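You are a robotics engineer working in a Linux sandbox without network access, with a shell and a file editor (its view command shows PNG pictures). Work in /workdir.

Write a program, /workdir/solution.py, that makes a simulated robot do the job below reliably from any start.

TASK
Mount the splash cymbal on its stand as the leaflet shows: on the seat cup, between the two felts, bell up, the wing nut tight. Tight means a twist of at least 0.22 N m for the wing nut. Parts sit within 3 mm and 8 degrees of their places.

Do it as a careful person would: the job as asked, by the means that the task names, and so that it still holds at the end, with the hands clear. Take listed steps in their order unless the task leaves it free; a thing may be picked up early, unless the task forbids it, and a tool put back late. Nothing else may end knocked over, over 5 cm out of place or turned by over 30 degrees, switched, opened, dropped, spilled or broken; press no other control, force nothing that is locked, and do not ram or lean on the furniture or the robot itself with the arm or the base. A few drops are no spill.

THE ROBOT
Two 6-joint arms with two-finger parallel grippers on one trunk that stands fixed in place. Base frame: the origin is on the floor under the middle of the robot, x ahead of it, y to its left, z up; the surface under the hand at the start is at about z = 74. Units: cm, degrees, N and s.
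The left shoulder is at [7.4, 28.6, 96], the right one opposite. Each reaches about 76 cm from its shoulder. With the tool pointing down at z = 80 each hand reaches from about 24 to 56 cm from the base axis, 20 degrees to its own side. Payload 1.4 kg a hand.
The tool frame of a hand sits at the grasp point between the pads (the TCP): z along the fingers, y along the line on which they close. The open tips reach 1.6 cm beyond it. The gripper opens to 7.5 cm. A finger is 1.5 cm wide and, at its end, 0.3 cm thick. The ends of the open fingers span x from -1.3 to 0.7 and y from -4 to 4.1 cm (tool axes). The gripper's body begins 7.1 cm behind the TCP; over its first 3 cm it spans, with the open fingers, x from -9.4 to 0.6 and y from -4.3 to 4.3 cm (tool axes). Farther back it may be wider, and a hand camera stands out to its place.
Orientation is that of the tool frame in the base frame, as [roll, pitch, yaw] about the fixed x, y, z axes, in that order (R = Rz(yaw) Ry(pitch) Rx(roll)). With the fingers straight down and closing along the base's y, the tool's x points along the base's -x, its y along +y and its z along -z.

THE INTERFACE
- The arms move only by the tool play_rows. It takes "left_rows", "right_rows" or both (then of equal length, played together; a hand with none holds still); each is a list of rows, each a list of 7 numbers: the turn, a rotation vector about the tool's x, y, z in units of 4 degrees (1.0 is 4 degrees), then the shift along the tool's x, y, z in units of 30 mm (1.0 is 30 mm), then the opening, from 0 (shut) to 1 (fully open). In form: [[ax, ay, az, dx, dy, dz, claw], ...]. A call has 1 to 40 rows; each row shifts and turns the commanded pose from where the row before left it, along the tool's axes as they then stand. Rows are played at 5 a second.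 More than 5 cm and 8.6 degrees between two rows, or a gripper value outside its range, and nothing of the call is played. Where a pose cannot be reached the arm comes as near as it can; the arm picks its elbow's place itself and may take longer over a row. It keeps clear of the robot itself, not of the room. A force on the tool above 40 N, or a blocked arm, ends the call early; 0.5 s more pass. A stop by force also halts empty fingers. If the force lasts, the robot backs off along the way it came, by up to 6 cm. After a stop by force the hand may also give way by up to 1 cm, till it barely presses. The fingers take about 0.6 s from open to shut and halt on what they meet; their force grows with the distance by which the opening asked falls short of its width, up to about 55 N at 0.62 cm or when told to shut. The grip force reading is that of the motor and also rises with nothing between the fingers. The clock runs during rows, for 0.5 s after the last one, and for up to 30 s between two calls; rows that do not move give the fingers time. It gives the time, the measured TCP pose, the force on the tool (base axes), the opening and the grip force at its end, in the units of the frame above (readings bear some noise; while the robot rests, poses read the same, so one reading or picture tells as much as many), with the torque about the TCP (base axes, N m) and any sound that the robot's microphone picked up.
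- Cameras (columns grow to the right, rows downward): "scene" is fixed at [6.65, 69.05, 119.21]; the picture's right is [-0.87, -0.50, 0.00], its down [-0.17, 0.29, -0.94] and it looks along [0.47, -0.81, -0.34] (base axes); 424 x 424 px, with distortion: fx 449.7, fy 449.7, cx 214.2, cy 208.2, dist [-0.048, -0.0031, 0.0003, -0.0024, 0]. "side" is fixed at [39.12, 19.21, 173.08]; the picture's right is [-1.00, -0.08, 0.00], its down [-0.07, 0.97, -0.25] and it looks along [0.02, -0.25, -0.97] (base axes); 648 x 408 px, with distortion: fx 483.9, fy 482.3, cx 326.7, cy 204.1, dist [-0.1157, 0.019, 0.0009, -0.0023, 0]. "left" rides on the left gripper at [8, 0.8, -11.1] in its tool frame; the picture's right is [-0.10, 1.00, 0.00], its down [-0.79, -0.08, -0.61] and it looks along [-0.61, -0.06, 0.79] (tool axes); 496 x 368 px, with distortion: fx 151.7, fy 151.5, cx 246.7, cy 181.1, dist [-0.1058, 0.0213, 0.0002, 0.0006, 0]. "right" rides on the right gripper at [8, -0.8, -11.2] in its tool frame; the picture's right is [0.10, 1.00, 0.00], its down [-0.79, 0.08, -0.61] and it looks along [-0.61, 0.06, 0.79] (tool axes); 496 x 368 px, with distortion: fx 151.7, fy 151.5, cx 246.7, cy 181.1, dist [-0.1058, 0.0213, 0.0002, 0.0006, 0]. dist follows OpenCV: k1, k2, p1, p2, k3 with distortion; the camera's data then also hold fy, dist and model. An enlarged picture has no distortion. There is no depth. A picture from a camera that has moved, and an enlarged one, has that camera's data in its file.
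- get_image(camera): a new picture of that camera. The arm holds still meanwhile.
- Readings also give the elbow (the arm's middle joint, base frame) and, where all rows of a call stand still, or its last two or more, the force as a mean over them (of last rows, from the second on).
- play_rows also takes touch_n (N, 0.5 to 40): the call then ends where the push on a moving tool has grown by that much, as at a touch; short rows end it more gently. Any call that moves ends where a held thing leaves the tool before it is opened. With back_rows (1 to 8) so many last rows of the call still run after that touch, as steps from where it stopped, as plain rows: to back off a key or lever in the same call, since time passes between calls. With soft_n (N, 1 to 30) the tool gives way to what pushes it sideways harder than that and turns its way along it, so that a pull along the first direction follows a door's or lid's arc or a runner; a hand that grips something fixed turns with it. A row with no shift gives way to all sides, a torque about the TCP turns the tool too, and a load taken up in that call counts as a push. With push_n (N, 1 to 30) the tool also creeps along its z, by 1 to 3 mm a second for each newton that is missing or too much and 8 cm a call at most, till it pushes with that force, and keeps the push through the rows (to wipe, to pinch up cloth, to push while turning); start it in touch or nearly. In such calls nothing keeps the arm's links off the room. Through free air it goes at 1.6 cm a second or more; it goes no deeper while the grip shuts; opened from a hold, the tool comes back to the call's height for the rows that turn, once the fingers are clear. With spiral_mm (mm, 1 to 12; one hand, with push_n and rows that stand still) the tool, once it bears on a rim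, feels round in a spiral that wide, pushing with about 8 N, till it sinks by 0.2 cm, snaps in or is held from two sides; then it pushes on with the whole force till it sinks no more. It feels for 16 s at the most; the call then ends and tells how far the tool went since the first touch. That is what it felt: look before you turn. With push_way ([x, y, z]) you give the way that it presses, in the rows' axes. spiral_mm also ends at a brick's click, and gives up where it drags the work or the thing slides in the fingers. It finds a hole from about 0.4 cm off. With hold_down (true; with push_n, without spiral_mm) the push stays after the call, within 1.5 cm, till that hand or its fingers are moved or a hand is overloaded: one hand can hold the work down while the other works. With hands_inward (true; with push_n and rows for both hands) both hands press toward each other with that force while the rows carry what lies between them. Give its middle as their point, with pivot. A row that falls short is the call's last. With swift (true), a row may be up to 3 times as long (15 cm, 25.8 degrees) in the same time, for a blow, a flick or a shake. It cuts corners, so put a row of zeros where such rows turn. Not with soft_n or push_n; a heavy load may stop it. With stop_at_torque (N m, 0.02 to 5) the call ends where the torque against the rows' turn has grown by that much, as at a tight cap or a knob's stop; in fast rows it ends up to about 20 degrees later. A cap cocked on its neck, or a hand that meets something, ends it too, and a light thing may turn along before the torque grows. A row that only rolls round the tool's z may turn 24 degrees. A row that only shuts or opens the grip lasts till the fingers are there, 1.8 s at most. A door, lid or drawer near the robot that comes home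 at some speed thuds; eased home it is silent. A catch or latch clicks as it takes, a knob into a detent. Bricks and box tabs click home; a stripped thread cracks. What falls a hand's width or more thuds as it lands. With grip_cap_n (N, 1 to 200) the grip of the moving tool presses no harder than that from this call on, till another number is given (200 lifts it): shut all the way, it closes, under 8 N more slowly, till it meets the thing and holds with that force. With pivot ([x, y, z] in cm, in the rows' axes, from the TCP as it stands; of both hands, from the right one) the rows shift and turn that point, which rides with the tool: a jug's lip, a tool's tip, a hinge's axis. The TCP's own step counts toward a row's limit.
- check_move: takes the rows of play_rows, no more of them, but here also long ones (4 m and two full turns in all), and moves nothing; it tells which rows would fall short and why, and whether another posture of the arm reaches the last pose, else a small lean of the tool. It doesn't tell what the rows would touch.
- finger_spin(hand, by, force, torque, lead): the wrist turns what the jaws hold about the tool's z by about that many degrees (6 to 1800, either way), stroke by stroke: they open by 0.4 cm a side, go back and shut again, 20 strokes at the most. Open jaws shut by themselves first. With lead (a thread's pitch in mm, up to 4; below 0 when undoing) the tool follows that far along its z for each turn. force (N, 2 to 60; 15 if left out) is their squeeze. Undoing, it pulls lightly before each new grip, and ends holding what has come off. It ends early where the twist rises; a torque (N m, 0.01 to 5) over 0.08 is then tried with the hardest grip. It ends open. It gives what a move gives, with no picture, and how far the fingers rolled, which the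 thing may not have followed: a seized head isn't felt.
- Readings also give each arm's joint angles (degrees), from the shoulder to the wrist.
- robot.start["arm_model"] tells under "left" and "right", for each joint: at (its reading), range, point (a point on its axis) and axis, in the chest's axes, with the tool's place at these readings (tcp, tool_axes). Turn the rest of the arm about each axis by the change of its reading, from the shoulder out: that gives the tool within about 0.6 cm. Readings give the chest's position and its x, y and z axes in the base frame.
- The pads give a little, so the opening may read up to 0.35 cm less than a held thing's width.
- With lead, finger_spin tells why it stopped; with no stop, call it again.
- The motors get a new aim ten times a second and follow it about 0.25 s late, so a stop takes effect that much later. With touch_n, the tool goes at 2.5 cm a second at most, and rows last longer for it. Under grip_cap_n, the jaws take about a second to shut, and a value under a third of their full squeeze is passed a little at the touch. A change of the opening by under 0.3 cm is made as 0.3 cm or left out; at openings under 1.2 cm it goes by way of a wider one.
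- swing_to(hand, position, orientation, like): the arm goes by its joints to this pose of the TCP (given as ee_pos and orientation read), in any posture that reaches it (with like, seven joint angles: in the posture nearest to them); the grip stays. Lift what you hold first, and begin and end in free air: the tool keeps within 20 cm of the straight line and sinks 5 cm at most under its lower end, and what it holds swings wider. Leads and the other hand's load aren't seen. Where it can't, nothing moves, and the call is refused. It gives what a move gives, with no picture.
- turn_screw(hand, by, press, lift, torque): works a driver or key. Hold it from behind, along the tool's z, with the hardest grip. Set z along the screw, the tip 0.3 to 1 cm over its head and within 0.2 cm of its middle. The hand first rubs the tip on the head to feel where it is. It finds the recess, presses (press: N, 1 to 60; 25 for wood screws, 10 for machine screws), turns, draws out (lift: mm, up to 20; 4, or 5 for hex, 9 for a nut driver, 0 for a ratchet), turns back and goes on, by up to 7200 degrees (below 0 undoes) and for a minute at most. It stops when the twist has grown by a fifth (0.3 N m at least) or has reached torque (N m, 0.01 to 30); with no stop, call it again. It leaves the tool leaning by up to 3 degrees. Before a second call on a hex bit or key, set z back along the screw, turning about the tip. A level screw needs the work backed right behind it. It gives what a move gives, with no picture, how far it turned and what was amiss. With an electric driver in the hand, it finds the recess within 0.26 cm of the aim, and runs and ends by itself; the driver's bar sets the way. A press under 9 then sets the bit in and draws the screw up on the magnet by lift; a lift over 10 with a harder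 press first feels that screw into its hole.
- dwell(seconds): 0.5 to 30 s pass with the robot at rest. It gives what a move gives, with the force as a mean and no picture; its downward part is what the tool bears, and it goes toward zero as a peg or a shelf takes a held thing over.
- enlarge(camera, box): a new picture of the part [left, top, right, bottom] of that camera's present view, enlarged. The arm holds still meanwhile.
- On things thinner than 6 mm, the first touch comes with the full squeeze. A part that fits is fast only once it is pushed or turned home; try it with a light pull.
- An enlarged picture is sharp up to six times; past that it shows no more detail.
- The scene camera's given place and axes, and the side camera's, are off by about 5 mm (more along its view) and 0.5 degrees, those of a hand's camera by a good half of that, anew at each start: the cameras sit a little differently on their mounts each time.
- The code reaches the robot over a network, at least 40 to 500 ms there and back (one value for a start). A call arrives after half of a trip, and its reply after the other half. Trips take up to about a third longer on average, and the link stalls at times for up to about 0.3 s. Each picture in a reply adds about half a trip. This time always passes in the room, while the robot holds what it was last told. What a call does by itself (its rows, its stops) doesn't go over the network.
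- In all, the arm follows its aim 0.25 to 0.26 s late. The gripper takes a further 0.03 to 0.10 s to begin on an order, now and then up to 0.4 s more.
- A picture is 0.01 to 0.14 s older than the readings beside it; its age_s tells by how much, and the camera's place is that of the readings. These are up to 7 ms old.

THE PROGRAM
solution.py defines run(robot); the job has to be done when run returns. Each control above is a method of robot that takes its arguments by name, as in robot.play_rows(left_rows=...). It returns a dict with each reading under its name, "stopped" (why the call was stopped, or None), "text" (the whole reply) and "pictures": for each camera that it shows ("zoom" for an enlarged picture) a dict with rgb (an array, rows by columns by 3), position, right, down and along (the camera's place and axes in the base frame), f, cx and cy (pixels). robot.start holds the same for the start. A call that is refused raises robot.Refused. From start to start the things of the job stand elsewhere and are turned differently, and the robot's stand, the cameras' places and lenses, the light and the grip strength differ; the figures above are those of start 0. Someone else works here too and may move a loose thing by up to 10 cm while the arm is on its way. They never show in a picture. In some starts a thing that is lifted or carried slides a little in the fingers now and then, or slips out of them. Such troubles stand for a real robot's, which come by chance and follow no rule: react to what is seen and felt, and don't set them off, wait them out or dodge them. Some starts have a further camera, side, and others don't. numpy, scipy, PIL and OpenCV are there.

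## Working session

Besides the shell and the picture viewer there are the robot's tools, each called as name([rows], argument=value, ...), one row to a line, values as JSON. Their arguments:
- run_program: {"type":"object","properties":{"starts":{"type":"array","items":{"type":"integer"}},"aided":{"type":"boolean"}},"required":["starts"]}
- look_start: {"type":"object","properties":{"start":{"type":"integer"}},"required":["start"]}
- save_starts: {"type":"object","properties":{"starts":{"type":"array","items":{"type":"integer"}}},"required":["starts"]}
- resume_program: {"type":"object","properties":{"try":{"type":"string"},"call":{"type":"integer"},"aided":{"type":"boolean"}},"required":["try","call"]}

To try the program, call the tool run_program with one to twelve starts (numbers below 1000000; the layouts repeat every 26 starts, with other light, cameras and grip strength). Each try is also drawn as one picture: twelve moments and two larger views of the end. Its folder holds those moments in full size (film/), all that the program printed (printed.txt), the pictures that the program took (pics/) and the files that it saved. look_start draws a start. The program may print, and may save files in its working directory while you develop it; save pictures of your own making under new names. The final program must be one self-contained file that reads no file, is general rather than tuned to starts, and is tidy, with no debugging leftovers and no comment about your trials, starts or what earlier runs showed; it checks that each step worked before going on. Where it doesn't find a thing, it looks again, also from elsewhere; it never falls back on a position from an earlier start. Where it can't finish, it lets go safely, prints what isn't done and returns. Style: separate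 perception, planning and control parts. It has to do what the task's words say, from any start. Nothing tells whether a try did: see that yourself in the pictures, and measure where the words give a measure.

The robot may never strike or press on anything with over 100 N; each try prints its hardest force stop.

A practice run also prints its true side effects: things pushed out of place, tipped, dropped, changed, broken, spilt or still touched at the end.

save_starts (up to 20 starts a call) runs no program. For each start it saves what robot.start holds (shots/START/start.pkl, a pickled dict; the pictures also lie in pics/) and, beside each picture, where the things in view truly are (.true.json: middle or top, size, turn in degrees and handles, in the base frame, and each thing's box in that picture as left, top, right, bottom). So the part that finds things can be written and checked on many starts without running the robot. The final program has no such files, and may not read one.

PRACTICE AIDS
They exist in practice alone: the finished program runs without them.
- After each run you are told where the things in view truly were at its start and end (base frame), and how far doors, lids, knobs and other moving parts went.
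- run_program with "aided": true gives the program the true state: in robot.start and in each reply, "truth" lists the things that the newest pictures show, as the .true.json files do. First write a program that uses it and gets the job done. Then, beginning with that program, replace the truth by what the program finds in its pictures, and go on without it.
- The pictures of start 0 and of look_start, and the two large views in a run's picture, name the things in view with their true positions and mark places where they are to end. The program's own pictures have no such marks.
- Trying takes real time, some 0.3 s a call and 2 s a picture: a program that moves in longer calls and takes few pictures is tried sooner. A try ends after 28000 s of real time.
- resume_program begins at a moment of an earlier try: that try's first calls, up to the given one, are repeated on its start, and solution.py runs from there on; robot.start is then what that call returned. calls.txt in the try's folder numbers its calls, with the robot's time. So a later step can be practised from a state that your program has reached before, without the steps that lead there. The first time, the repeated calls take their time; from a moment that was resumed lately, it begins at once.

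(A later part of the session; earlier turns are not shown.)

```bash
cd /workdir && cat src/f_arm.py src/a_geometry.py
```

```text
# ======================================================================================
# Control: the arms
# ======================================================================================

class Bias:
    """Kalman filter for how the true hand pose differs from what the motors read.

    State: joint offsets, a steady pose offset, and a local one that fades as the arm moves on.
    """
    SAG = np.radians([0, 0.54, 0, 2.5, 0, 0]) / 30
    LOCAL = spread(0.13, 0.2) ** 2

    def __init__(self, chain, q):
        self.chain, self.q = chain, q
        self.x = np.zeros(18)
        joints = np.radians([0.8, 0.7, 0.5, 2.6, 1.1, 2.0])
        mix = np.eye(18)
        mix[6:9, :6] = -chain.frames(q)[2][0, :3]
        self.P = mix @ np.diag(np.r_[joints ** 2, spread(0.5, 0.4) ** 2, self.LOCAL]) @ mix.T

    def joint_offsets(self, q):
        _, R, jacobian, _ = self.chain.frames(q)
        lever = jacobian[:, 2] + np.cross(jacobian[:, 3:].transpose(0, 2, 1), -15 * R[:, None, :, 2])[..., 2]
        return self.x[:6] - self.SAG * lever

    def true_poses(self, q):
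        return [pose.moved(self.x[6:12] + self.x[12:]) for pose in self.chain.poses(q + self.joint_offsets(q))]

    def joints_for(self, poses, seed):
        offset = self.x[6:12] + self.x[12:]
        q, short = self.chain.solve([pose.moved(-offset) for pose in poses], seed)
        return q - self.joint_offsets(q), short

    def advance(self, q):
        keep = np.exp(-np.linalg.norm(q - self.q) / 0.6 - 0.02)
        fade = np.r_[np.ones(12), np.full(6, keep)]
        self.q, self.x = q, fade * self.x
        self.P = self.P * np.outer(fade, fade) + np.diag(np.r_[np.zeros(12), self.LOCAL * (1 - keep ** 2)])

    def sensitivity(self):
        return np.c_[self.chain.frames(self.q)[2][0], np.eye(6), np.eye(6)]

    def sigma(self):
        H = self.sensitivity()
        return np.sqrt(np.diag(H @ self.P @ H.T))

    def observe(self, pose, covariance):
        self.advance(self.q)
        H = self.sensitivity()
        gain = self.P @ H.T @ np.linalg.inv(H @ self.P @ H.T + covariance)
        start, self.P = self.x, self.P - gain @ H @ self.P
        for _ in range(3):
            self.x = start + gain @ (pose.minus(self.true_poses(self.q)[0]) + H @ (self.x - start))


class Friction:
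    """Each joint trails its aim by centre + BAND * direction; the centre is learnt while it moves."""
    BAND = np.radians([0.14, 0.85, 0.44, 0.35, 0.32, 0.35])

    def __init__(self):
        self.centre, self.doubt = np.zeros(6), np.full(6, 5.0)

    def lag(self, direction):
        return self.centre + self.BAND * direction

    def learn(self, lag, direction, moved):
        surprise = lag - self.lag(direction)
        sliding = (direction != 0) & ((abs(moved) > np.radians(0.08)) | (surprise * direction > 0))
        self.doubt += 5 * min(length(moved), 0.5) + 0.05
        gain = sliding * self.doubt / (self.doubt + 1)
        self.centre += gain * surprise
        self.doubt *= 1 - gain


class Arm:
    """One arm with its gripper; poses are true ones, as the pictures tell them."""
    OPENING = 7.5
    STIFFNESS = np.array([80, 80, 80, 12, 10, 10])  # of the joints, N m per radian

    def __init__(self, robot, side):
        self.robot, self.side, self.sign = robot, side, 1 if side == "left" else -1
        self.chain = Chain(robot.start, side)
        self.friction = Friction()
        self.reply = robot.start
        self.q = self.read_joints()
        self.bias = Bias(self.chain, self.q)
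        self.hand = Thing([])
        self.calibrated = False
        self.mount = self.read_pose().inv() @ camera_pose(robot.start["pictures"][side])
        self.aim, self.aim_q = self.read_pose(), self.q
        self.direction = np.zeros(6)
        self.claw = 1.0
        self.load = None
        self.update(robot.start)

    def reading(self, name):
        return self.reply[f"{self.side}_{name}"]

    @property
    def width(self):
        return self.reading("width")

    @property
    def pose(self):
        return self.hand.pose

    def read_pose(self):
        turned = Rotation.from_euler("xyz", self.reading("orientation"), degrees=True)
        return Pose(self.reading("ee_pos"), turned.as_matrix())

    def read_joints(self):
        """The joints' readings, refined by that of the pose."""
        q = np.radians(self.reading("joint angles"))[Chain.JOINTS]
        p, R, jacobian, _ = (column[0] for column in self.chain.frames(q))
        weight = np.radians(0.03) / spread(0.012, 0.04)
        J = jacobian * weight[:, None]
        return q + np.linalg.solve(J.T @ J + np.eye(6), J.T @ (weight * self.read_pose().minus(Pose(p, R))))

    def update(self, reply):
        self.reply = reply
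        self.q = self.read_joints()
        self.bias.advance(self.q)
        self.hand.solids = hand_solids(self.width)
        self.place_hand(self.bias.true_poses(self.q)[0])

    def place_hand(self, pose):
        if self.load is not None:
            self.load.pose = pose @ self.hand.pose.inv() @ self.load.pose
        self.hand.pose = pose

    def observe(self, pose, covariance):
        self.bias.observe(pose, covariance + np.diag(spread(0.005, 0.02) ** 2))
        self.place_hand(self.bias.true_poses(self.q)[0])

    def joints_for(self, poses, nearby=False):
        return self.bias.joints_for(poses, self.q if nearby else self.chain.home)

    def play(self, rows, **options):
        """Play rows; tells what cut them short, if anything did."""
        for first in range(0, len(rows), 40):
            reply = self.robot.play_rows(**{self.side + "_rows": rows[first:first + 40]}, **options)
            self.update(reply)
            if trouble := reply["stopped"] or "out of reach" in reply["text"] and "a pose was out of reach":
                self.aim, self.aim_q, self.direction = self.read_pose(), self.q, np.zeros(6)
                return trouble
        return ""

    def row_to(self, aim):
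        """Rows that take the commanded pose to aim, each within the allowed step."""
        step = self.aim.inv() @ aim
        turning = turn_of(step.R)
        n = int(max(np.linalg.norm(step.p) / 4.5, np.degrees(np.linalg.norm(turning)) / 8)) + 1
        self.aim = aim
        return [[*map(float, np.degrees(turning) / n / 4), *map(float, step.p @ turn(turning * k / n) / n / 3),
                 float(self.claw)] for k in range(n)]

    def command(self, aims):
        """Run through joint aims; a stop, a shortfall or the loss of the load is a setback."""
        trouble = self.play([row for aim in self.chain.poses(np.array([*aims, aims[-1]])) for row in self.row_to(aim)])
        part = self.load
        if part and part.known and ("left the tool" in trouble or self.width < min(part.grip.widths[0] / 2, 0.3)):
            part.known, trouble = False, f"the {part.kind.name} left the fingers"
        if trouble:
            raise Setback(trouble)

    def follow(self, path, free=True):
        """Run through joint postures, leading each joint by its friction."""
        before = last = self.q
        aims = []
        for q in path:
            moving = abs(q - last) > np.radians(0.03)
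            self.direction = np.where(moving, np.sign(q - last), self.direction)
            self.aim_q = np.where(moving, q + self.friction.lag(self.direction), self.aim_q)
            last = np.where(moving, q, last)
            aims.append(np.clip(self.aim_q, self.chain.low + 0.01, self.chain.high - 0.01))
        self.command(aims)
        if not free:
            return
        if length(self.reading("wrist_force")) > 8 and length(self.chain.poses(last)[0].p - self.read_pose().p) > 0.8:
            self.follow(np.linspace(self.q, before, 6)[1:], free=False)
            raise Setback(f"the {self.side} hand met something")
        self.friction.learn(self.aim_q - self.q, self.direction, self.q - before)

    @staticmethod
    def easing(steps):
        return (1 - np.cos(np.linspace(0, np.pi, int(1.5 * steps) + 3)[1:])) / 2

    def travel(self, q):
        """Go to a posture by the joints."""
        reach = length(self.chain.poses(q)[0].p - self.read_pose().p)
        steps = self.easing(max(np.degrees(abs(q - self.q).max()) / 5, reach / 2.5))
        self.follow(self.q + steps[:, None] * (q - self.q))

    def trace(self, poses, free=True):
        path, short = self.joints_for(poses, nearby=True)
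        if short.max() > 0.3:
            raise Setback(f"the {self.side} arm does not reach a pose")
        self.follow(path, free)

    def move(self, pose, free=True):
        """Go to a pose along a straight line; free tells that nothing is touched on the way."""
        way = pose.minus(self.pose)
        steps = self.easing(max(length(way[:3]) / 1.5, np.degrees(length(way[3:])) / 4))
        self.trace([self.pose.moved(s * way) for s in steps], free)

    def settle(self, pose, within, tries=4):
        """Move to a pose and take out what the friction leaves over."""
        for _ in range(tries):
            miss = pose.minus(self.pose)
            if length(miss[:3]) > within or np.degrees(length(miss[3:])) > 10 * within:
                self.move(pose)

    def press(self, poses, point, forces):
        """Run through poses while pushing on a point, by aiming the soft joints beyond them."""
        path = self.joints_for(poses, nearby=True)[0]
        wrenches = np.c_[forces, np.cross(point - np.array([pose.p for pose in poses]), forces)] / 100
        self.follow(path + np.einsum("nij,ni->nj", self.chain.frames(path)[2], wrenches) / self.STIFFNESS, False)

    def relax(self):
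        """Stop pushing: aim at where the arm is."""
        aims = np.linspace(self.aim_q, self.q, 4)[1:]
        self.aim_q, self.direction = self.q, np.zeros(6)
        self.command(aims)

    def touch_down(self):
        self.play(self.row_to(self.aim.shifted((BOARD_Z - self.pose.p[2]) * UP)), touch_n=6)
        self.relax()

    def grip(self, width, force=200):
        self.claw = width / self.OPENING
        for _ in range(3):
            if not self.play([[0, 0, 0, 0, 0, 0, float(self.claw)]] * 2, grip_cap_n=force):
                break

    def take(self, part):
        """Shut on a part; tells whether the fingers met what they should."""
        self.grip(0, part.grip.squeeze)
        if not part.grip.widths[0] < self.width < part.grip.widths[1]:
            return False
        self.load, part.pose, part.handled, part.mounted = part, part.gripped(self.pose), True, False
        if part.grip is FELT.grip:
            part.scale = np.array([1, self.width / (2 * FELT.radius), 1])
        return True

    def unload(self):
        part, self.load = self.load, None
        part.scale = np.ones(3)
        return part

"""Mount a splash cymbal on its stand: seat cup, felt, cymbal, felt, wing nut.

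Perception fits the outlines of known shapes to the hand cameras' pictures, planning picks
hand poses and routes that are reachable and clear, control moves the soft arms and does the
steps. Lengths are in cm. Azimuths, leans and tilts are in degrees, rotation vectors and
joint angles in radians.
"""
from itertools import product
from typing import NamedTuple

import cv2
import numpy as np
from scipy.ndimage import binary_erosion, gaussian_filter, gaussian_filter1d, maximum_filter, maximum_filter1d
from scipy.spatial import ConvexHull, KDTree
from scipy.spatial.transform import Rotation


# ======================================================================================
# Geometry
# ======================================================================================

UP = np.array([0.0, 0.0, 1.0])


def length(v):
    return np.linalg.norm(v, axis=-1)


def unit(v):
    return v / (length(v)[..., None] + 1e-12)


def turn(vector):
    return Rotation.from_rotvec(vector).as_matrix()


def turn_of(matrix):
    return Rotation.from_matrix(matrix).as_rotvec()


def turn_between(a, b):
    """The shortest rotation that takes the unit vector a to b."""
    axis = np.cross(a, b)
    return turn(unit(axis) * np.arctan2(length(axis), a @ b))


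def yawed(degrees):
    return turn(UP * np.radians(degrees))


def bearing(v):
    return np.degrees(np.arctan2(v[1], v[0]))


def wrapped(degrees, period=360):
    return (degrees + period / 2) % period - period / 2


def leaning(azimuth, lean, roll=0.0):
    """Tool axes with the fingers leaning from straight down toward an azimuth."""
    return Rotation.from_euler("ZYZ", [azimuth, 180 - lean, roll], degrees=True).as_matrix()


def spread(shift, degrees):
    """Standard deviations of a pose: three shifts and three turns."""
    return np.r_[np.broadcast_to(shift, 3), np.radians(np.broadcast_to(degrees, 3))] + 1e-6


def circle(radius, height, count):
    angles = np.linspace(0, 2 * np.pi, count, endpoint=False)
    return np.c_[radius * np.cos(angles), radius * np.sin(angles), np.full(count, height)]


class Pose:
    """A position p and axes R."""

    def __init__(self, p=(0, 0, 0), R=np.eye(3)):
        self.p, self.R = np.array(p, float), np.array(R, float)

    def __matmul__(self, other):
        return Pose(self.out(other.p), self.R @ other.R)

    def inv(self):
        return Pose(-self.p @ self.R, self.R.T)

    def out(self, x):
        return np.asarray(x) @ self.R.T + self.p

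    def into(self, x):
        return (np.asarray(x) - self.p) @ self.R

    def shifted(self, d):
        return Pose(self.p + d, self.R)

    def moved(self, d):
        return Pose(self.p + d[:3], turn(d[3:]) @ self.R)

    def turned(self, R, centre):
        return Pose(centre + R @ (self.p - centre), R @ self.R)

    def minus(self, other):
        return np.r_[self.p - other.p, turn_of(self.R @ other.R.T)]

    def tilt(self):
        return np.degrees(np.arccos(np.clip(self.R[2, 2], -1, 1)))
```

run_program(starts=[224,229,228,221,222,223,225,226,227,230,231,232], aided=true)

```text
start 224: the program ran to its end; ended at 1001 s after 665 calls; force stops 0; side effects: none; picture: runs/079_start224/film.png
truly, at the start (base frame, cm): seat cup middle [45.5, -5.5, 76.7], turned -90.0 degrees; cymbal felt middle [55.0, -5.5, 75.5], turned -90.0 degrees; splash cymbal middle [50.0, 25.0, 80.4], turned -90.0 degrees; cymbal felt middle [53.9, -15.5, 75.5], turned -93.0 degrees; wing nut middle [45.0, -14.0, 76.1], turned -65.0 degrees; cymbal stand middle [50.0, 7.0, 83.3], turned -90.0 degrees; grey parts board middle [50.0, 7.0, 77.8], turned -90.0 degrees
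truly, at the end (base frame, cm): seat cup middle [50.1, 6.9, 88.9], turned -79.0 degrees; cymbal felt middle [50.1, 6.8, 88.6], turned -80.0 degrees; splash cymbal middle [50.2, 6.9, 88.7], turned -96.0 degrees; cymbal felt middle [50.1, 6.8, 90.0], turned -69.0 degrees; wing nut middle [50.0, 6.9, 91.9], turned -41.0 degrees; cymbal stand middle [50.0, 6.9, 83.3], turned -91.0 degrees; grey parts board middle [50.0, 7.0, 77.8], turned -90.0 degrees
The cymbal is mounted.

start 229: the program ran to its end; ended at 1146 s after 713 calls; force stops 0; side effects: none; picture: runs/079_start229/film.png
truly, at the start (base frame, cm): seat cup middle [40.5, -10.5, 76.7], turned -90.0 degrees; cymbal felt middle [49.2, -12.3, 75.5], turned 93.0 degrees; splash cymbal middle [45.0, 20.0, 80.4], turned -90.0 degrees; cymbal felt middle [49.0, -19.0, 75.5], turned -90.0 degrees; wing nut middle [42.7, -19.1, 75.8], turned 114.0 degrees; cymbal stand middle [45.0, 2.0, 83.3], turned -90.0 degrees; grey parts board middle [45.0, 2.0, 77.8], turned -90.0 degrees
truly, at the end (base frame, cm): seat cup middle [45.0, 2.0, 88.9], turned -87.0 degrees; cymbal felt middle [45.0, 1.9, 88.6], turned 94.0 degrees; splash cymbal middle [45.0, 1.9, 88.7], turned -102.0 degrees; cymbal felt middle [45.0, 1.9, 90.0], turned -62.0 degrees; wing nut middle [44.9, 2.0, 91.9], turned 147.0 degrees; address label middle [41.3, 69.0, 81.5], turned -90.0 degrees; label feeder middle [45.6, 69.0, 77.7], turned -90.0 degrees; cymbal stand middle [44.9, 2.0, 83.3], turned -91.0 degrees
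The cymbal is mounted.

start 228: the program ran to its end; ended at 1187 s after 688 calls; force stops 0; side effects: none; picture: runs/079_start228/film.png
truly, at the start (base frame, cm): seat cup middle [45.6, 1.1, 76.7], turned -52.0 degrees; cymbal felt middle [55.0, -0.5, 75.5], turned -90.0 degrees; splash cymbal middle [50.0, 30.0, 80.4], turned -90.0 degrees; cymbal felt middle [54.0, -9.0, 75.5], turned -90.0 degrees; wing nut middle [45.0, -9.0, 76.1], turned -65.0 degrees; cymbal stand middle [50.0, 12.0, 83.3], turned -90.0 degrees; grey parts board middle [50.0, 12.0, 77.8], turned -90.0 degrees
truly, at the end (base frame, cm): seat cup middle [50.1, 11.8, 88.9], turned -52.0 degrees; cymbal felt middle [50.1, 11.8, 88.6], turned -60.0 degrees; splash cymbal middle [50.1, 11.8, 88.7], turned -112.0 degrees; cymbal felt middle [50.1, 11.7, 90.0], turned -69.0 degrees; wing nut middle [50.0, 11.9, 91.9], turned -55.0 degrees; cymbal stand middle [50.0, 11.9, 83.3], turned -91.0 degrees; grey parts board middle [50.0, 12.0, 77.8], turned -90.0 degrees
The cymbal is mounted.

start 221: the program ran to its end; ended at 967 s after 675 calls; force stops 0; side effects: none; picture: runs/079_start221/film.png
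truly, at the start (base frame, cm): seat cup middle [35.5, -10.5, 76.7], turned -90.0 degrees; cymbal felt middle [45.8, -9.1, 75.5], turned -80.0 degrees; splash cymbal middle [40.0, 20.0, 80.4], turned -90.0 degrees; cymbal felt middle [44.0, -19.0, 75.5], turned -90.0 degrees; wing nut middle [34.2, -18.4, 75.8], turned -24.0 degrees; cymbal stand middle [40.0, 2.0, 83.3], turned -90.0 degrees; grey parts board middle [40.0, 2.0, 77.8], turned -90.0 degrees; leaflet middle [69.9, -4.0, 87.3], turned -106.0 degrees
truly, at the end (base frame, cm): seat cup middle [40.1, 2.1, 88.9], turned -79.0 degrees; cymbal felt middle [40.2, 2.1, 88.6], turned -68.0 degrees; splash cymbal middle [40.2, 2.1, 88.7], turned -114.0 degrees; cymbal felt middle [40.2, 2.1, 90.0], turned -66.0 degrees; wing nut middle [40.1, 2.1, 91.9], turned 151.0 degrees; address label middle [36.3, 69.0, 81.5], turned -90.0 degrees; label feeder middle [40.6, 69.0, 77.7], turned -90.0 degrees; cymbal stand middle [40.1, 2.1, 83.3], turned -91.0 degrees; grey parts board middle [40.0, 2.0, 77.8], turned -90.0 degrees
The cymbal is mounted.

start 222: the program ran to its end; ended at 841 s after 630 calls; force stops 0; side effects: none; picture: runs/079_start222/film.png
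truly, at the start (base frame, cm): seat cup middle [40.5, -15.5, 76.7], turned -90.0 degrees; cymbal felt middle [49.2, -14.1, 75.5], turned -76.0 degrees; splash cymbal middle [45.0, 15.0, 80.4], turned -90.0 degrees; cymbal felt middle [49.0, -24.0, 75.5], turned -90.0 degrees; wing nut middle [40.0, -24.0, 76.1], turned -65.0 degrees; cymbal stand middle [45.0, -3.0, 83.3], turned -90.0 degrees; grey parts board middle [45.0, -3.0, 77.8], turned -90.0 degrees
truly, at the end (base frame, cm): seat cup middle [45.1, -3.1, 88.9], turned -77.0 degrees; cymbal felt middle [45.0, -3.1, 88.6], turned -62.0 degrees; splash cymbal middle [45.1, -3.1, 88.7], turned -106.0 degrees; cymbal felt middle [45.0, -3.1, 90.0], turned -65.0 degrees; wing nut middle [45.0, -3.1, 91.9], turned -41.0 degrees; address label middle [41.3, 64.0, 81.5], turned -90.0 degrees; label feeder middle [45.6, 64.0, 77.7], turned -90.0 degrees; cymbal stand middle [45.0, -3.1, 83.3], turned -91.0 degrees
The cymbal is mounted.

start 223: the program ran to its end; ended at 942 s after 633 calls; force stops 0; side effects: none; picture: runs/079_start223/film.png
truly, at the start (base frame, cm): seat cup middle [44.1, -6.9, 76.7], turned -27.0 degrees; cymbal felt middle [55.0, -5.5, 75.5], turned -90.0 degrees; splash cymbal middle [50.0, 25.0, 80.4], turned -90.0 degrees; cymbal felt middle [54.0, -14.0, 75.5], turned -90.0 degrees; wing nut middle [45.0, -14.0, 76.1], turned -65.0 degrees; cymbal stand middle [50.0, 7.0, 83.3], turned -90.0 degrees; grey parts board middle [50.0, 7.0, 77.8], turned -90.0 degrees
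truly, at the end (base frame, cm): seat cup middle [50.0, 6.8, 88.9], turned -26.0 degrees; cymbal felt middle [50.0, 6.7, 88.6], turned -82.0 degrees; splash cymbal middle [50.1, 6.7, 88.7], turned -104.0 degrees; cymbal felt middle [50.1, 6.7, 90.0], turned -72.0 degrees; wing nut middle [50.0, 6.9, 91.9], turned -46.0 degrees; cymbal stand middle [50.0, 6.9, 83.3], turned -91.0 degrees; grey parts board middle [50.0, 7.0, 77.8], turned -90.0 degrees
The cymbal is mounted.

start 225: the program ran to its end; ended at 1084 s after 742 calls; force stops 0; side effects: none; picture: runs/079_start225/film.png
truly, at the start (base frame, cm): seat cup middle [39.7, -11.2, 76.7], turned -41.0 degrees; cymbal felt middle [50.0, -10.5, 75.5], turned -90.0 degrees; splash cymbal middle [45.0, 20.0, 80.4], turned -90.0 degrees; cymbal felt middle [49.0, -19.0, 75.5], turned -90.0 degrees; wing nut middle [42.2, -19.4, 75.8], turned -4.0 degrees; cymbal stand middle [45.0, 2.0, 83.3], turned -90.0 degrees; grey parts board middle [45.0, 2.0, 77.8], turned -90.0 degrees
truly, at the end (base frame, cm): seat cup middle [45.1, 2.0, 88.9], turned -31.0 degrees; cymbal felt middle [45.2, 2.0, 88.6], turned -68.0 degrees; splash cymbal middle [45.2, 2.0, 88.7], turned -101.0 degrees; cymbal felt middle [45.2, 2.0, 90.0], turned -67.0 degrees; wing nut middle [45.1, 2.0, 91.9], turned 130.0 degrees; address label middle [41.3, 69.0, 81.5], turned -90.0 degrees; label feeder middle [45.6, 69.0, 77.7], turned -90.0 degrees; cymbal stand middle [45.1, 2.0, 83.3], turned -91.0 degrees
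Setback: the wing nut is not where it was.
   !! 253 ['stopped in row 7 (right hand): the held thing left the tool']
Setback: the wing nut left the fingers.
> lost wing nut at [ 43.07 -19.46  79.9 ] w 0.0 from [ 43.03 -19.49  75.8 ] stand [45.48  2.  ] now [42.6, -19.6, 75.8] yaw-2.0 tilt90
The cymbal is mounted.

start 226: the program ran to its end; ended at 996 s after 688 calls; force stops 0; side effects: none; picture: runs/079_start226/film.png
truly, at the start (base frame, cm): seat cup middle [40.5, -15.5, 76.7], turned -90.0 degrees; cymbal felt middle [48.5, -14.2, 75.5], turned -128.0 degrees; splash cymbal middle [45.0, 15.0, 80.4], turned -90.0 degrees; cymbal felt middle [47.9, -23.1, 75.5], turned 115.0 degrees; wing nut middle [42.3, -24.6, 75.8], turned -112.0 degrees; cymbal stand middle [45.0, -3.0, 83.3], turned -90.0 degrees; grey parts board middle [45.0, -3.0, 77.8], turned -90.0 degrees
truly, at the end (base frame, cm): seat cup middle [45.0, -3.0, 88.9], turned -75.0 degrees; cymbal felt middle [45.1, -3.0, 88.6], turned -106.0 degrees; splash cymbal middle [45.1, -3.1, 88.7], turned -97.0 degrees; cymbal felt middle [45.1, -3.0, 90.0], turned 139.0 degrees; wing nut middle [45.1, -3.0, 91.9], turned 140.0 degrees; address label middle [41.3, 64.0, 81.5], turned -90.0 degrees; label feeder middle [45.6, 64.0, 77.7], turned -90.0 degrees; cymbal stand middle [45.1, -3.0, 83.3], turned -91.0 degrees
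The cymbal is mounted.

start 227: the program ran to its end; ended at 920 s after 673 calls; force stops 0; side effects: none; picture: runs/079_start227/film.png
truly, at the start (base frame, cm): seat cup middle [37.6, -10.8, 76.7], turned -62.0 degrees; cymbal felt middle [45.0, -10.5, 75.5], turned -90.0 degrees; splash cymbal middle [40.0, 20.0, 80.4], turned -90.0 degrees; cymbal felt middle [44.0, -19.0, 75.5], turned -90.0 degrees; wing nut middle [36.9, -20.5, 75.8], turned 116.0 degrees; cymbal stand middle [40.0, 2.0, 83.3], turned -90.0 degrees; grey parts board middle [40.0, 2.0, 77.8], turned -90.0 degrees; leaflet middle [73.6, 6.5, 87.3], turned -107.0 degrees
truly, at the end (base frame, cm): seat cup middle [40.1, 2.1, 88.9], turned -51.0 degrees; cymbal felt middle [40.2, 2.1, 88.6], turned -77.0 degrees; splash cymbal middle [40.2, 2.1, 88.7], turned -106.0 degrees; cymbal felt middle [40.2, 2.1, 90.0], turned -66.0 degrees; wing nut middle [40.0, 2.1, 91.9], turned 148.0 degrees; address label middle [36.3, 69.0, 81.5], turned -90.0 degrees; label feeder middle [40.6, 69.0, 77.7], turned -90.0 degrees; cymbal stand middle [40.0, 2.1, 83.3], turned -91.0 degrees; grey parts board middle [40.0, 2.0, 77.8], turned -90.0 degrees
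Setback: the felt is not where it was.
The cymbal is mounted.

start 230: the program ran to its end; ended at 1168 s after 718 calls; force stops 0; side effects: none; picture: runs/079_start230/film.png
truly, at the start (base frame, cm): seat cup middle [41.9, -14.0, 76.7], turned -52.0 degrees; cymbal felt middle [50.0, -15.5, 75.5], turned -90.0 degrees; splash cymbal middle [45.0, 15.0, 80.4], turned -90.0 degrees; cymbal felt middle [49.0, -24.0, 75.5], turned -90.0 degrees; wing nut middle [42.5, -25.3, 75.8], turned 61.0 degrees; cymbal stand middle [45.0, -3.0, 83.3], turned -90.0 degrees; grey parts board middle [45.0, -3.0, 77.8], turned -90.0 degrees
truly, at the end (base frame, cm): seat cup middle [45.0, -3.0, 88.9], turned -66.0 degrees; cymbal felt middle [45.0, -3.0, 88.6], turned -71.0 degrees; splash cymbal middle [45.1, -2.9, 88.7], turned -102.0 degrees; cymbal felt middle [45.0, -3.0, 90.0], turned -74.0 degrees; wing nut middle [45.0, -3.0, 91.9], turned 144.0 degrees; address label middle [41.3, 64.0, 81.5], turned -90.0 degrees; label feeder middle [45.6, 64.0, 77.7], turned -90.0 degrees; cymbal stand middle [45.0, -3.0, 83.3], turned -91.0 degrees
   !! 26 ['heard: thud', 'stopped in row 11 (right hand): the held thing left the tool']
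Setback: the seat cup left the fingers.
> lost seat cup at [ 42.93 -13.16  96.  ] w 0.0 from [ 42.23 -13.53  76.69] stand [45.53 -2.51] now [43.2, -13.4, 76.7] yaw-44.0 tilt0
Setback: the seat cup is not where it was.
   !! 218 ['stopped in row 7 (right hand): the held thing left the tool']
Setback: the felt left the fingers.
> lost felt at [ 49.29 -23.84  79.6 ] w 2.29 from [ 49.33 -23.66  75.53] stand [45.46 -2.69] now [45.0, -3.0, 88.6] yaw-70.0 tilt0 [49.1, -24.1, 75.5] yaw-95.0 tilt0
The cymbal is mounted.

start 231: the program ran to its end; ended at 923 s after 676 calls; force stops 0; side effects: none; picture: runs/079_start231/film.png
truly, at the start (base frame, cm): seat cup middle [35.5, -20.5, 76.7], turned -90.0 degrees; cymbal felt middle [45.0, -20.5, 75.5], turned -90.0 degrees; splash cymbal middle [40.0, 10.0, 80.4], turned -90.0 degrees; cymbal felt middle [44.0, -29.0, 75.5], turned -90.0 degrees; wing nut middle [35.0, -29.0, 76.1], turned -65.0 degrees; cymbal stand middle [40.0, -8.0, 83.3], turned -90.0 degrees; grey parts board middle [40.0, -8.0, 77.8], turned -90.0 degrees
truly, at the end (base frame, cm): seat cup middle [40.1, -8.0, 88.9], turned -128.0 degrees; cymbal felt middle [40.1, -8.0, 88.6], turned -74.0 degrees; splash cymbal middle [40.2, -8.1, 88.7], turned -108.0 degrees; cymbal felt middle [40.2, -8.1, 90.0], turned -72.0 degrees; wing nut middle [40.1, -8.0, 91.9], turned -51.0 degrees; address label middle [36.3, 59.0, 81.5], turned -90.0 degrees; label feeder middle [40.6, 59.0, 77.7], turned -90.0 degrees; cymbal stand middle [40.1, -8.0, 83.3], turned -91.0 degrees; grey parts board middle [40.0, -8.0, 77.8], turned -90.0 degrees
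   !! 164 ['heard: thud', 'stopped in row 15 (right hand): the held thing left the tool']
Setback: the felt left the fingers.
> lost felt at [ 44.01 -29.57  97.87] w 0.0 from [ 44.05 -29.45  75.52] stand [40.12 -8.45] now [40.0, -8.1, 88.6] yaw-73.0 tilt0 [44.2, -29.1, 75.5] yaw-115.0 tilt0
   !! 188 ['stopped in row 7 (right hand): the held thing left the tool']
Setback: the felt left the fingers.
> lost felt at [ 44.37 -29.71  79.75] w 1.38 from [ 44.08 -29.63  75.5 ] stand [40.12 -8.5 ] now [40.0, -8.1, 88.6] yaw-73.0 tilt0 [44.1, -28.9, 75.5] yaw-101.0 tilt0
The cymbal is mounted.

start 232: the program ran to its end; ended at 1050 s after 689 calls; force stops 0; side effects: none; picture: runs/079_start232/film.png
truly, at the start (base frame, cm): seat cup middle [44.2, -20.8, 76.7], turned -116.0 degrees; cymbal felt middle [55.0, -20.5, 75.5], turned -90.0 degrees; splash cymbal middle [50.0, 10.0, 80.4], turned -90.0 degrees; cymbal felt middle [53.0, -28.3, 75.5], turned -173.0 degrees; wing nut middle [44.4, -28.2, 75.8], turned 152.0 degrees; cymbal stand middle [50.0, -8.0, 83.3], turned -90.0 degrees; grey parts board middle [50.0, -8.0, 77.8], turned -90.0 degrees
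truly, at the end (base frame, cm): seat cup middle [50.2, -7.9, 88.9], turned -101.0 degrees; cymbal felt middle [50.2, -7.9, 88.6], turned -80.0 degrees; splash cymbal middle [50.3, -7.9, 88.7], turned -68.0 degrees; cymbal felt middle [50.2, -8.0, 90.0], turned -154.0 degrees; wing nut middle [50.1, -7.9, 91.9], turned 129.0 degrees; address label middle [46.3, 59.0, 81.5], turned -90.0 degrees; label feeder middle [50.6, 59.0, 77.7], turned -90.0 degrees; cymbal stand middle [50.1, -7.9, 83.3], turned -91.0 degrees; grey parts board middle [50.0, -8.0, 77.8], turned -90.0 degrees
The cymbal is mounted.
```

```bash
cd /workdir && for d in runs/079_*; do echo "$d strokes $(grep -c ' screw ' $d/log.txt) last: $(grep ' screw ' $d/log.txt | tail -1 | cut -c1-200)"; done
```

```text
runs/079_start221 strokes 25 last: #666 screw r True az90 l33 -> az63 l34 w 4.45 T [-0.02  0.2   0.33  0.45] Fz 13.3 lat 1.8 [40.1, 2.1, 83.3] yaw-91.0 tilt0 drift [0.05 0.03]
runs/079_start222 strokes 25 last: #621 screw r True az83 l33 -> az51 l34 w 4.45 T [0.   0.25 0.27 0.39 0.52] Fz 12.0 lat 2.4 [45.0, -3.1, 83.3] yaw-91.0 tilt0 drift [0.02 0.01]
runs/079_start223 strokes 25 last: #623 screw l True az18 l33 -> az-71 l32 w 1.65 T [-0.02  0.07  0.06  0.13 -0.04  0.23  0.42  0.42  0.58] Fz 13.1 lat 3.1 [50.0, 6.9, 83.3] yaw-91.0 tilt0 drift [ 0.02 -0.01]
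runs/079_start224 strokes 25 last: #655 screw l True az19 l33 -> az-67 l32 w 1.68 T [-0.07  0.07  0.11  0.12  0.03  0.3   0.37  0.4   0.49] Fz 14.0 lat 2.7 [50.0, 6.9, 83.3] yaw-91.0 tilt0 drift [ 0.05 -0.05]
runs/079_start225 strokes 25 last: #733 screw r True az89 l33 -> az44 l33 w 4.45 T [-0.03  0.1   0.22  0.33  0.44  0.6 ] Fz 12.1 lat 2.1 [45.1, 2.0, 83.3] yaw-91.0 tilt0 drift [0.04 0.02]
runs/079_start226 strokes 25 last: #679 screw r True az81 l33 -> az52 l33 w 4.48 T [-0.07  0.19  0.27  0.46] Fz 12.7 lat 2.4 [45.1, -3.0, 83.3] yaw-91.0 tilt0 drift [0.04 0.01]
runs/079_start227 strokes 25 last: #664 screw r True az91 l33 -> az59 l34 w 4.45 T [-0.06  0.19  0.37  0.41  0.47] Fz 11.1 lat 2.1 [40.0, 2.1, 83.3] yaw-91.0 tilt0 drift [0.04 0.03]
runs/079_start228 strokes 26 last: #679 screw l True az41 l33 -> az28 l34 w 4.43 T [-0.03  0.47] Fz 12.4 lat 2.3 [50.0, 11.9, 83.3] yaw-91.0 tilt0 drift [ 0.05 -0.  ]
runs/079_start229 strokes 25 last: #703 screw l True az9 l33 -> az-59 l32 w 1.68 T [0.   0.06 0.11 0.1  0.3  0.37 0.46] Fz 12.3 lat 3.1 [44.9, 2.0, 83.3] yaw-91.0 tilt0 drift [ 0.04 -0.01]
runs/079_start230 strokes 25 last: #709 screw r True az84 l33 -> az56 l34 w 4.44 T [0.   0.2  0.3  0.46] Fz 11.2 lat 2.9 [45.0, -3.0, 83.3] yaw-91.0 tilt0 drift [-0.  0.]
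runs/079_start231 strokes 25 last: #667 screw r True az76 l33 -> az36 l33 w 4.44 T [0.05 0.1  0.26 0.38 0.49] Fz 11.7 lat 3.2 [40.1, -8.0, 83.3] yaw-91.0 tilt0 drift [0.03 0.03]
runs/079_start232 strokes 25 last: #680 screw r True az70 l33 -> az39 l34 w 4.48 T [0.08 0.22 0.35 0.42 0.53] Fz 14.5 lat 3.7 [50.1, -7.9, 83.3] yaw-91.0 tilt0 drift [0.08 0.04]
```

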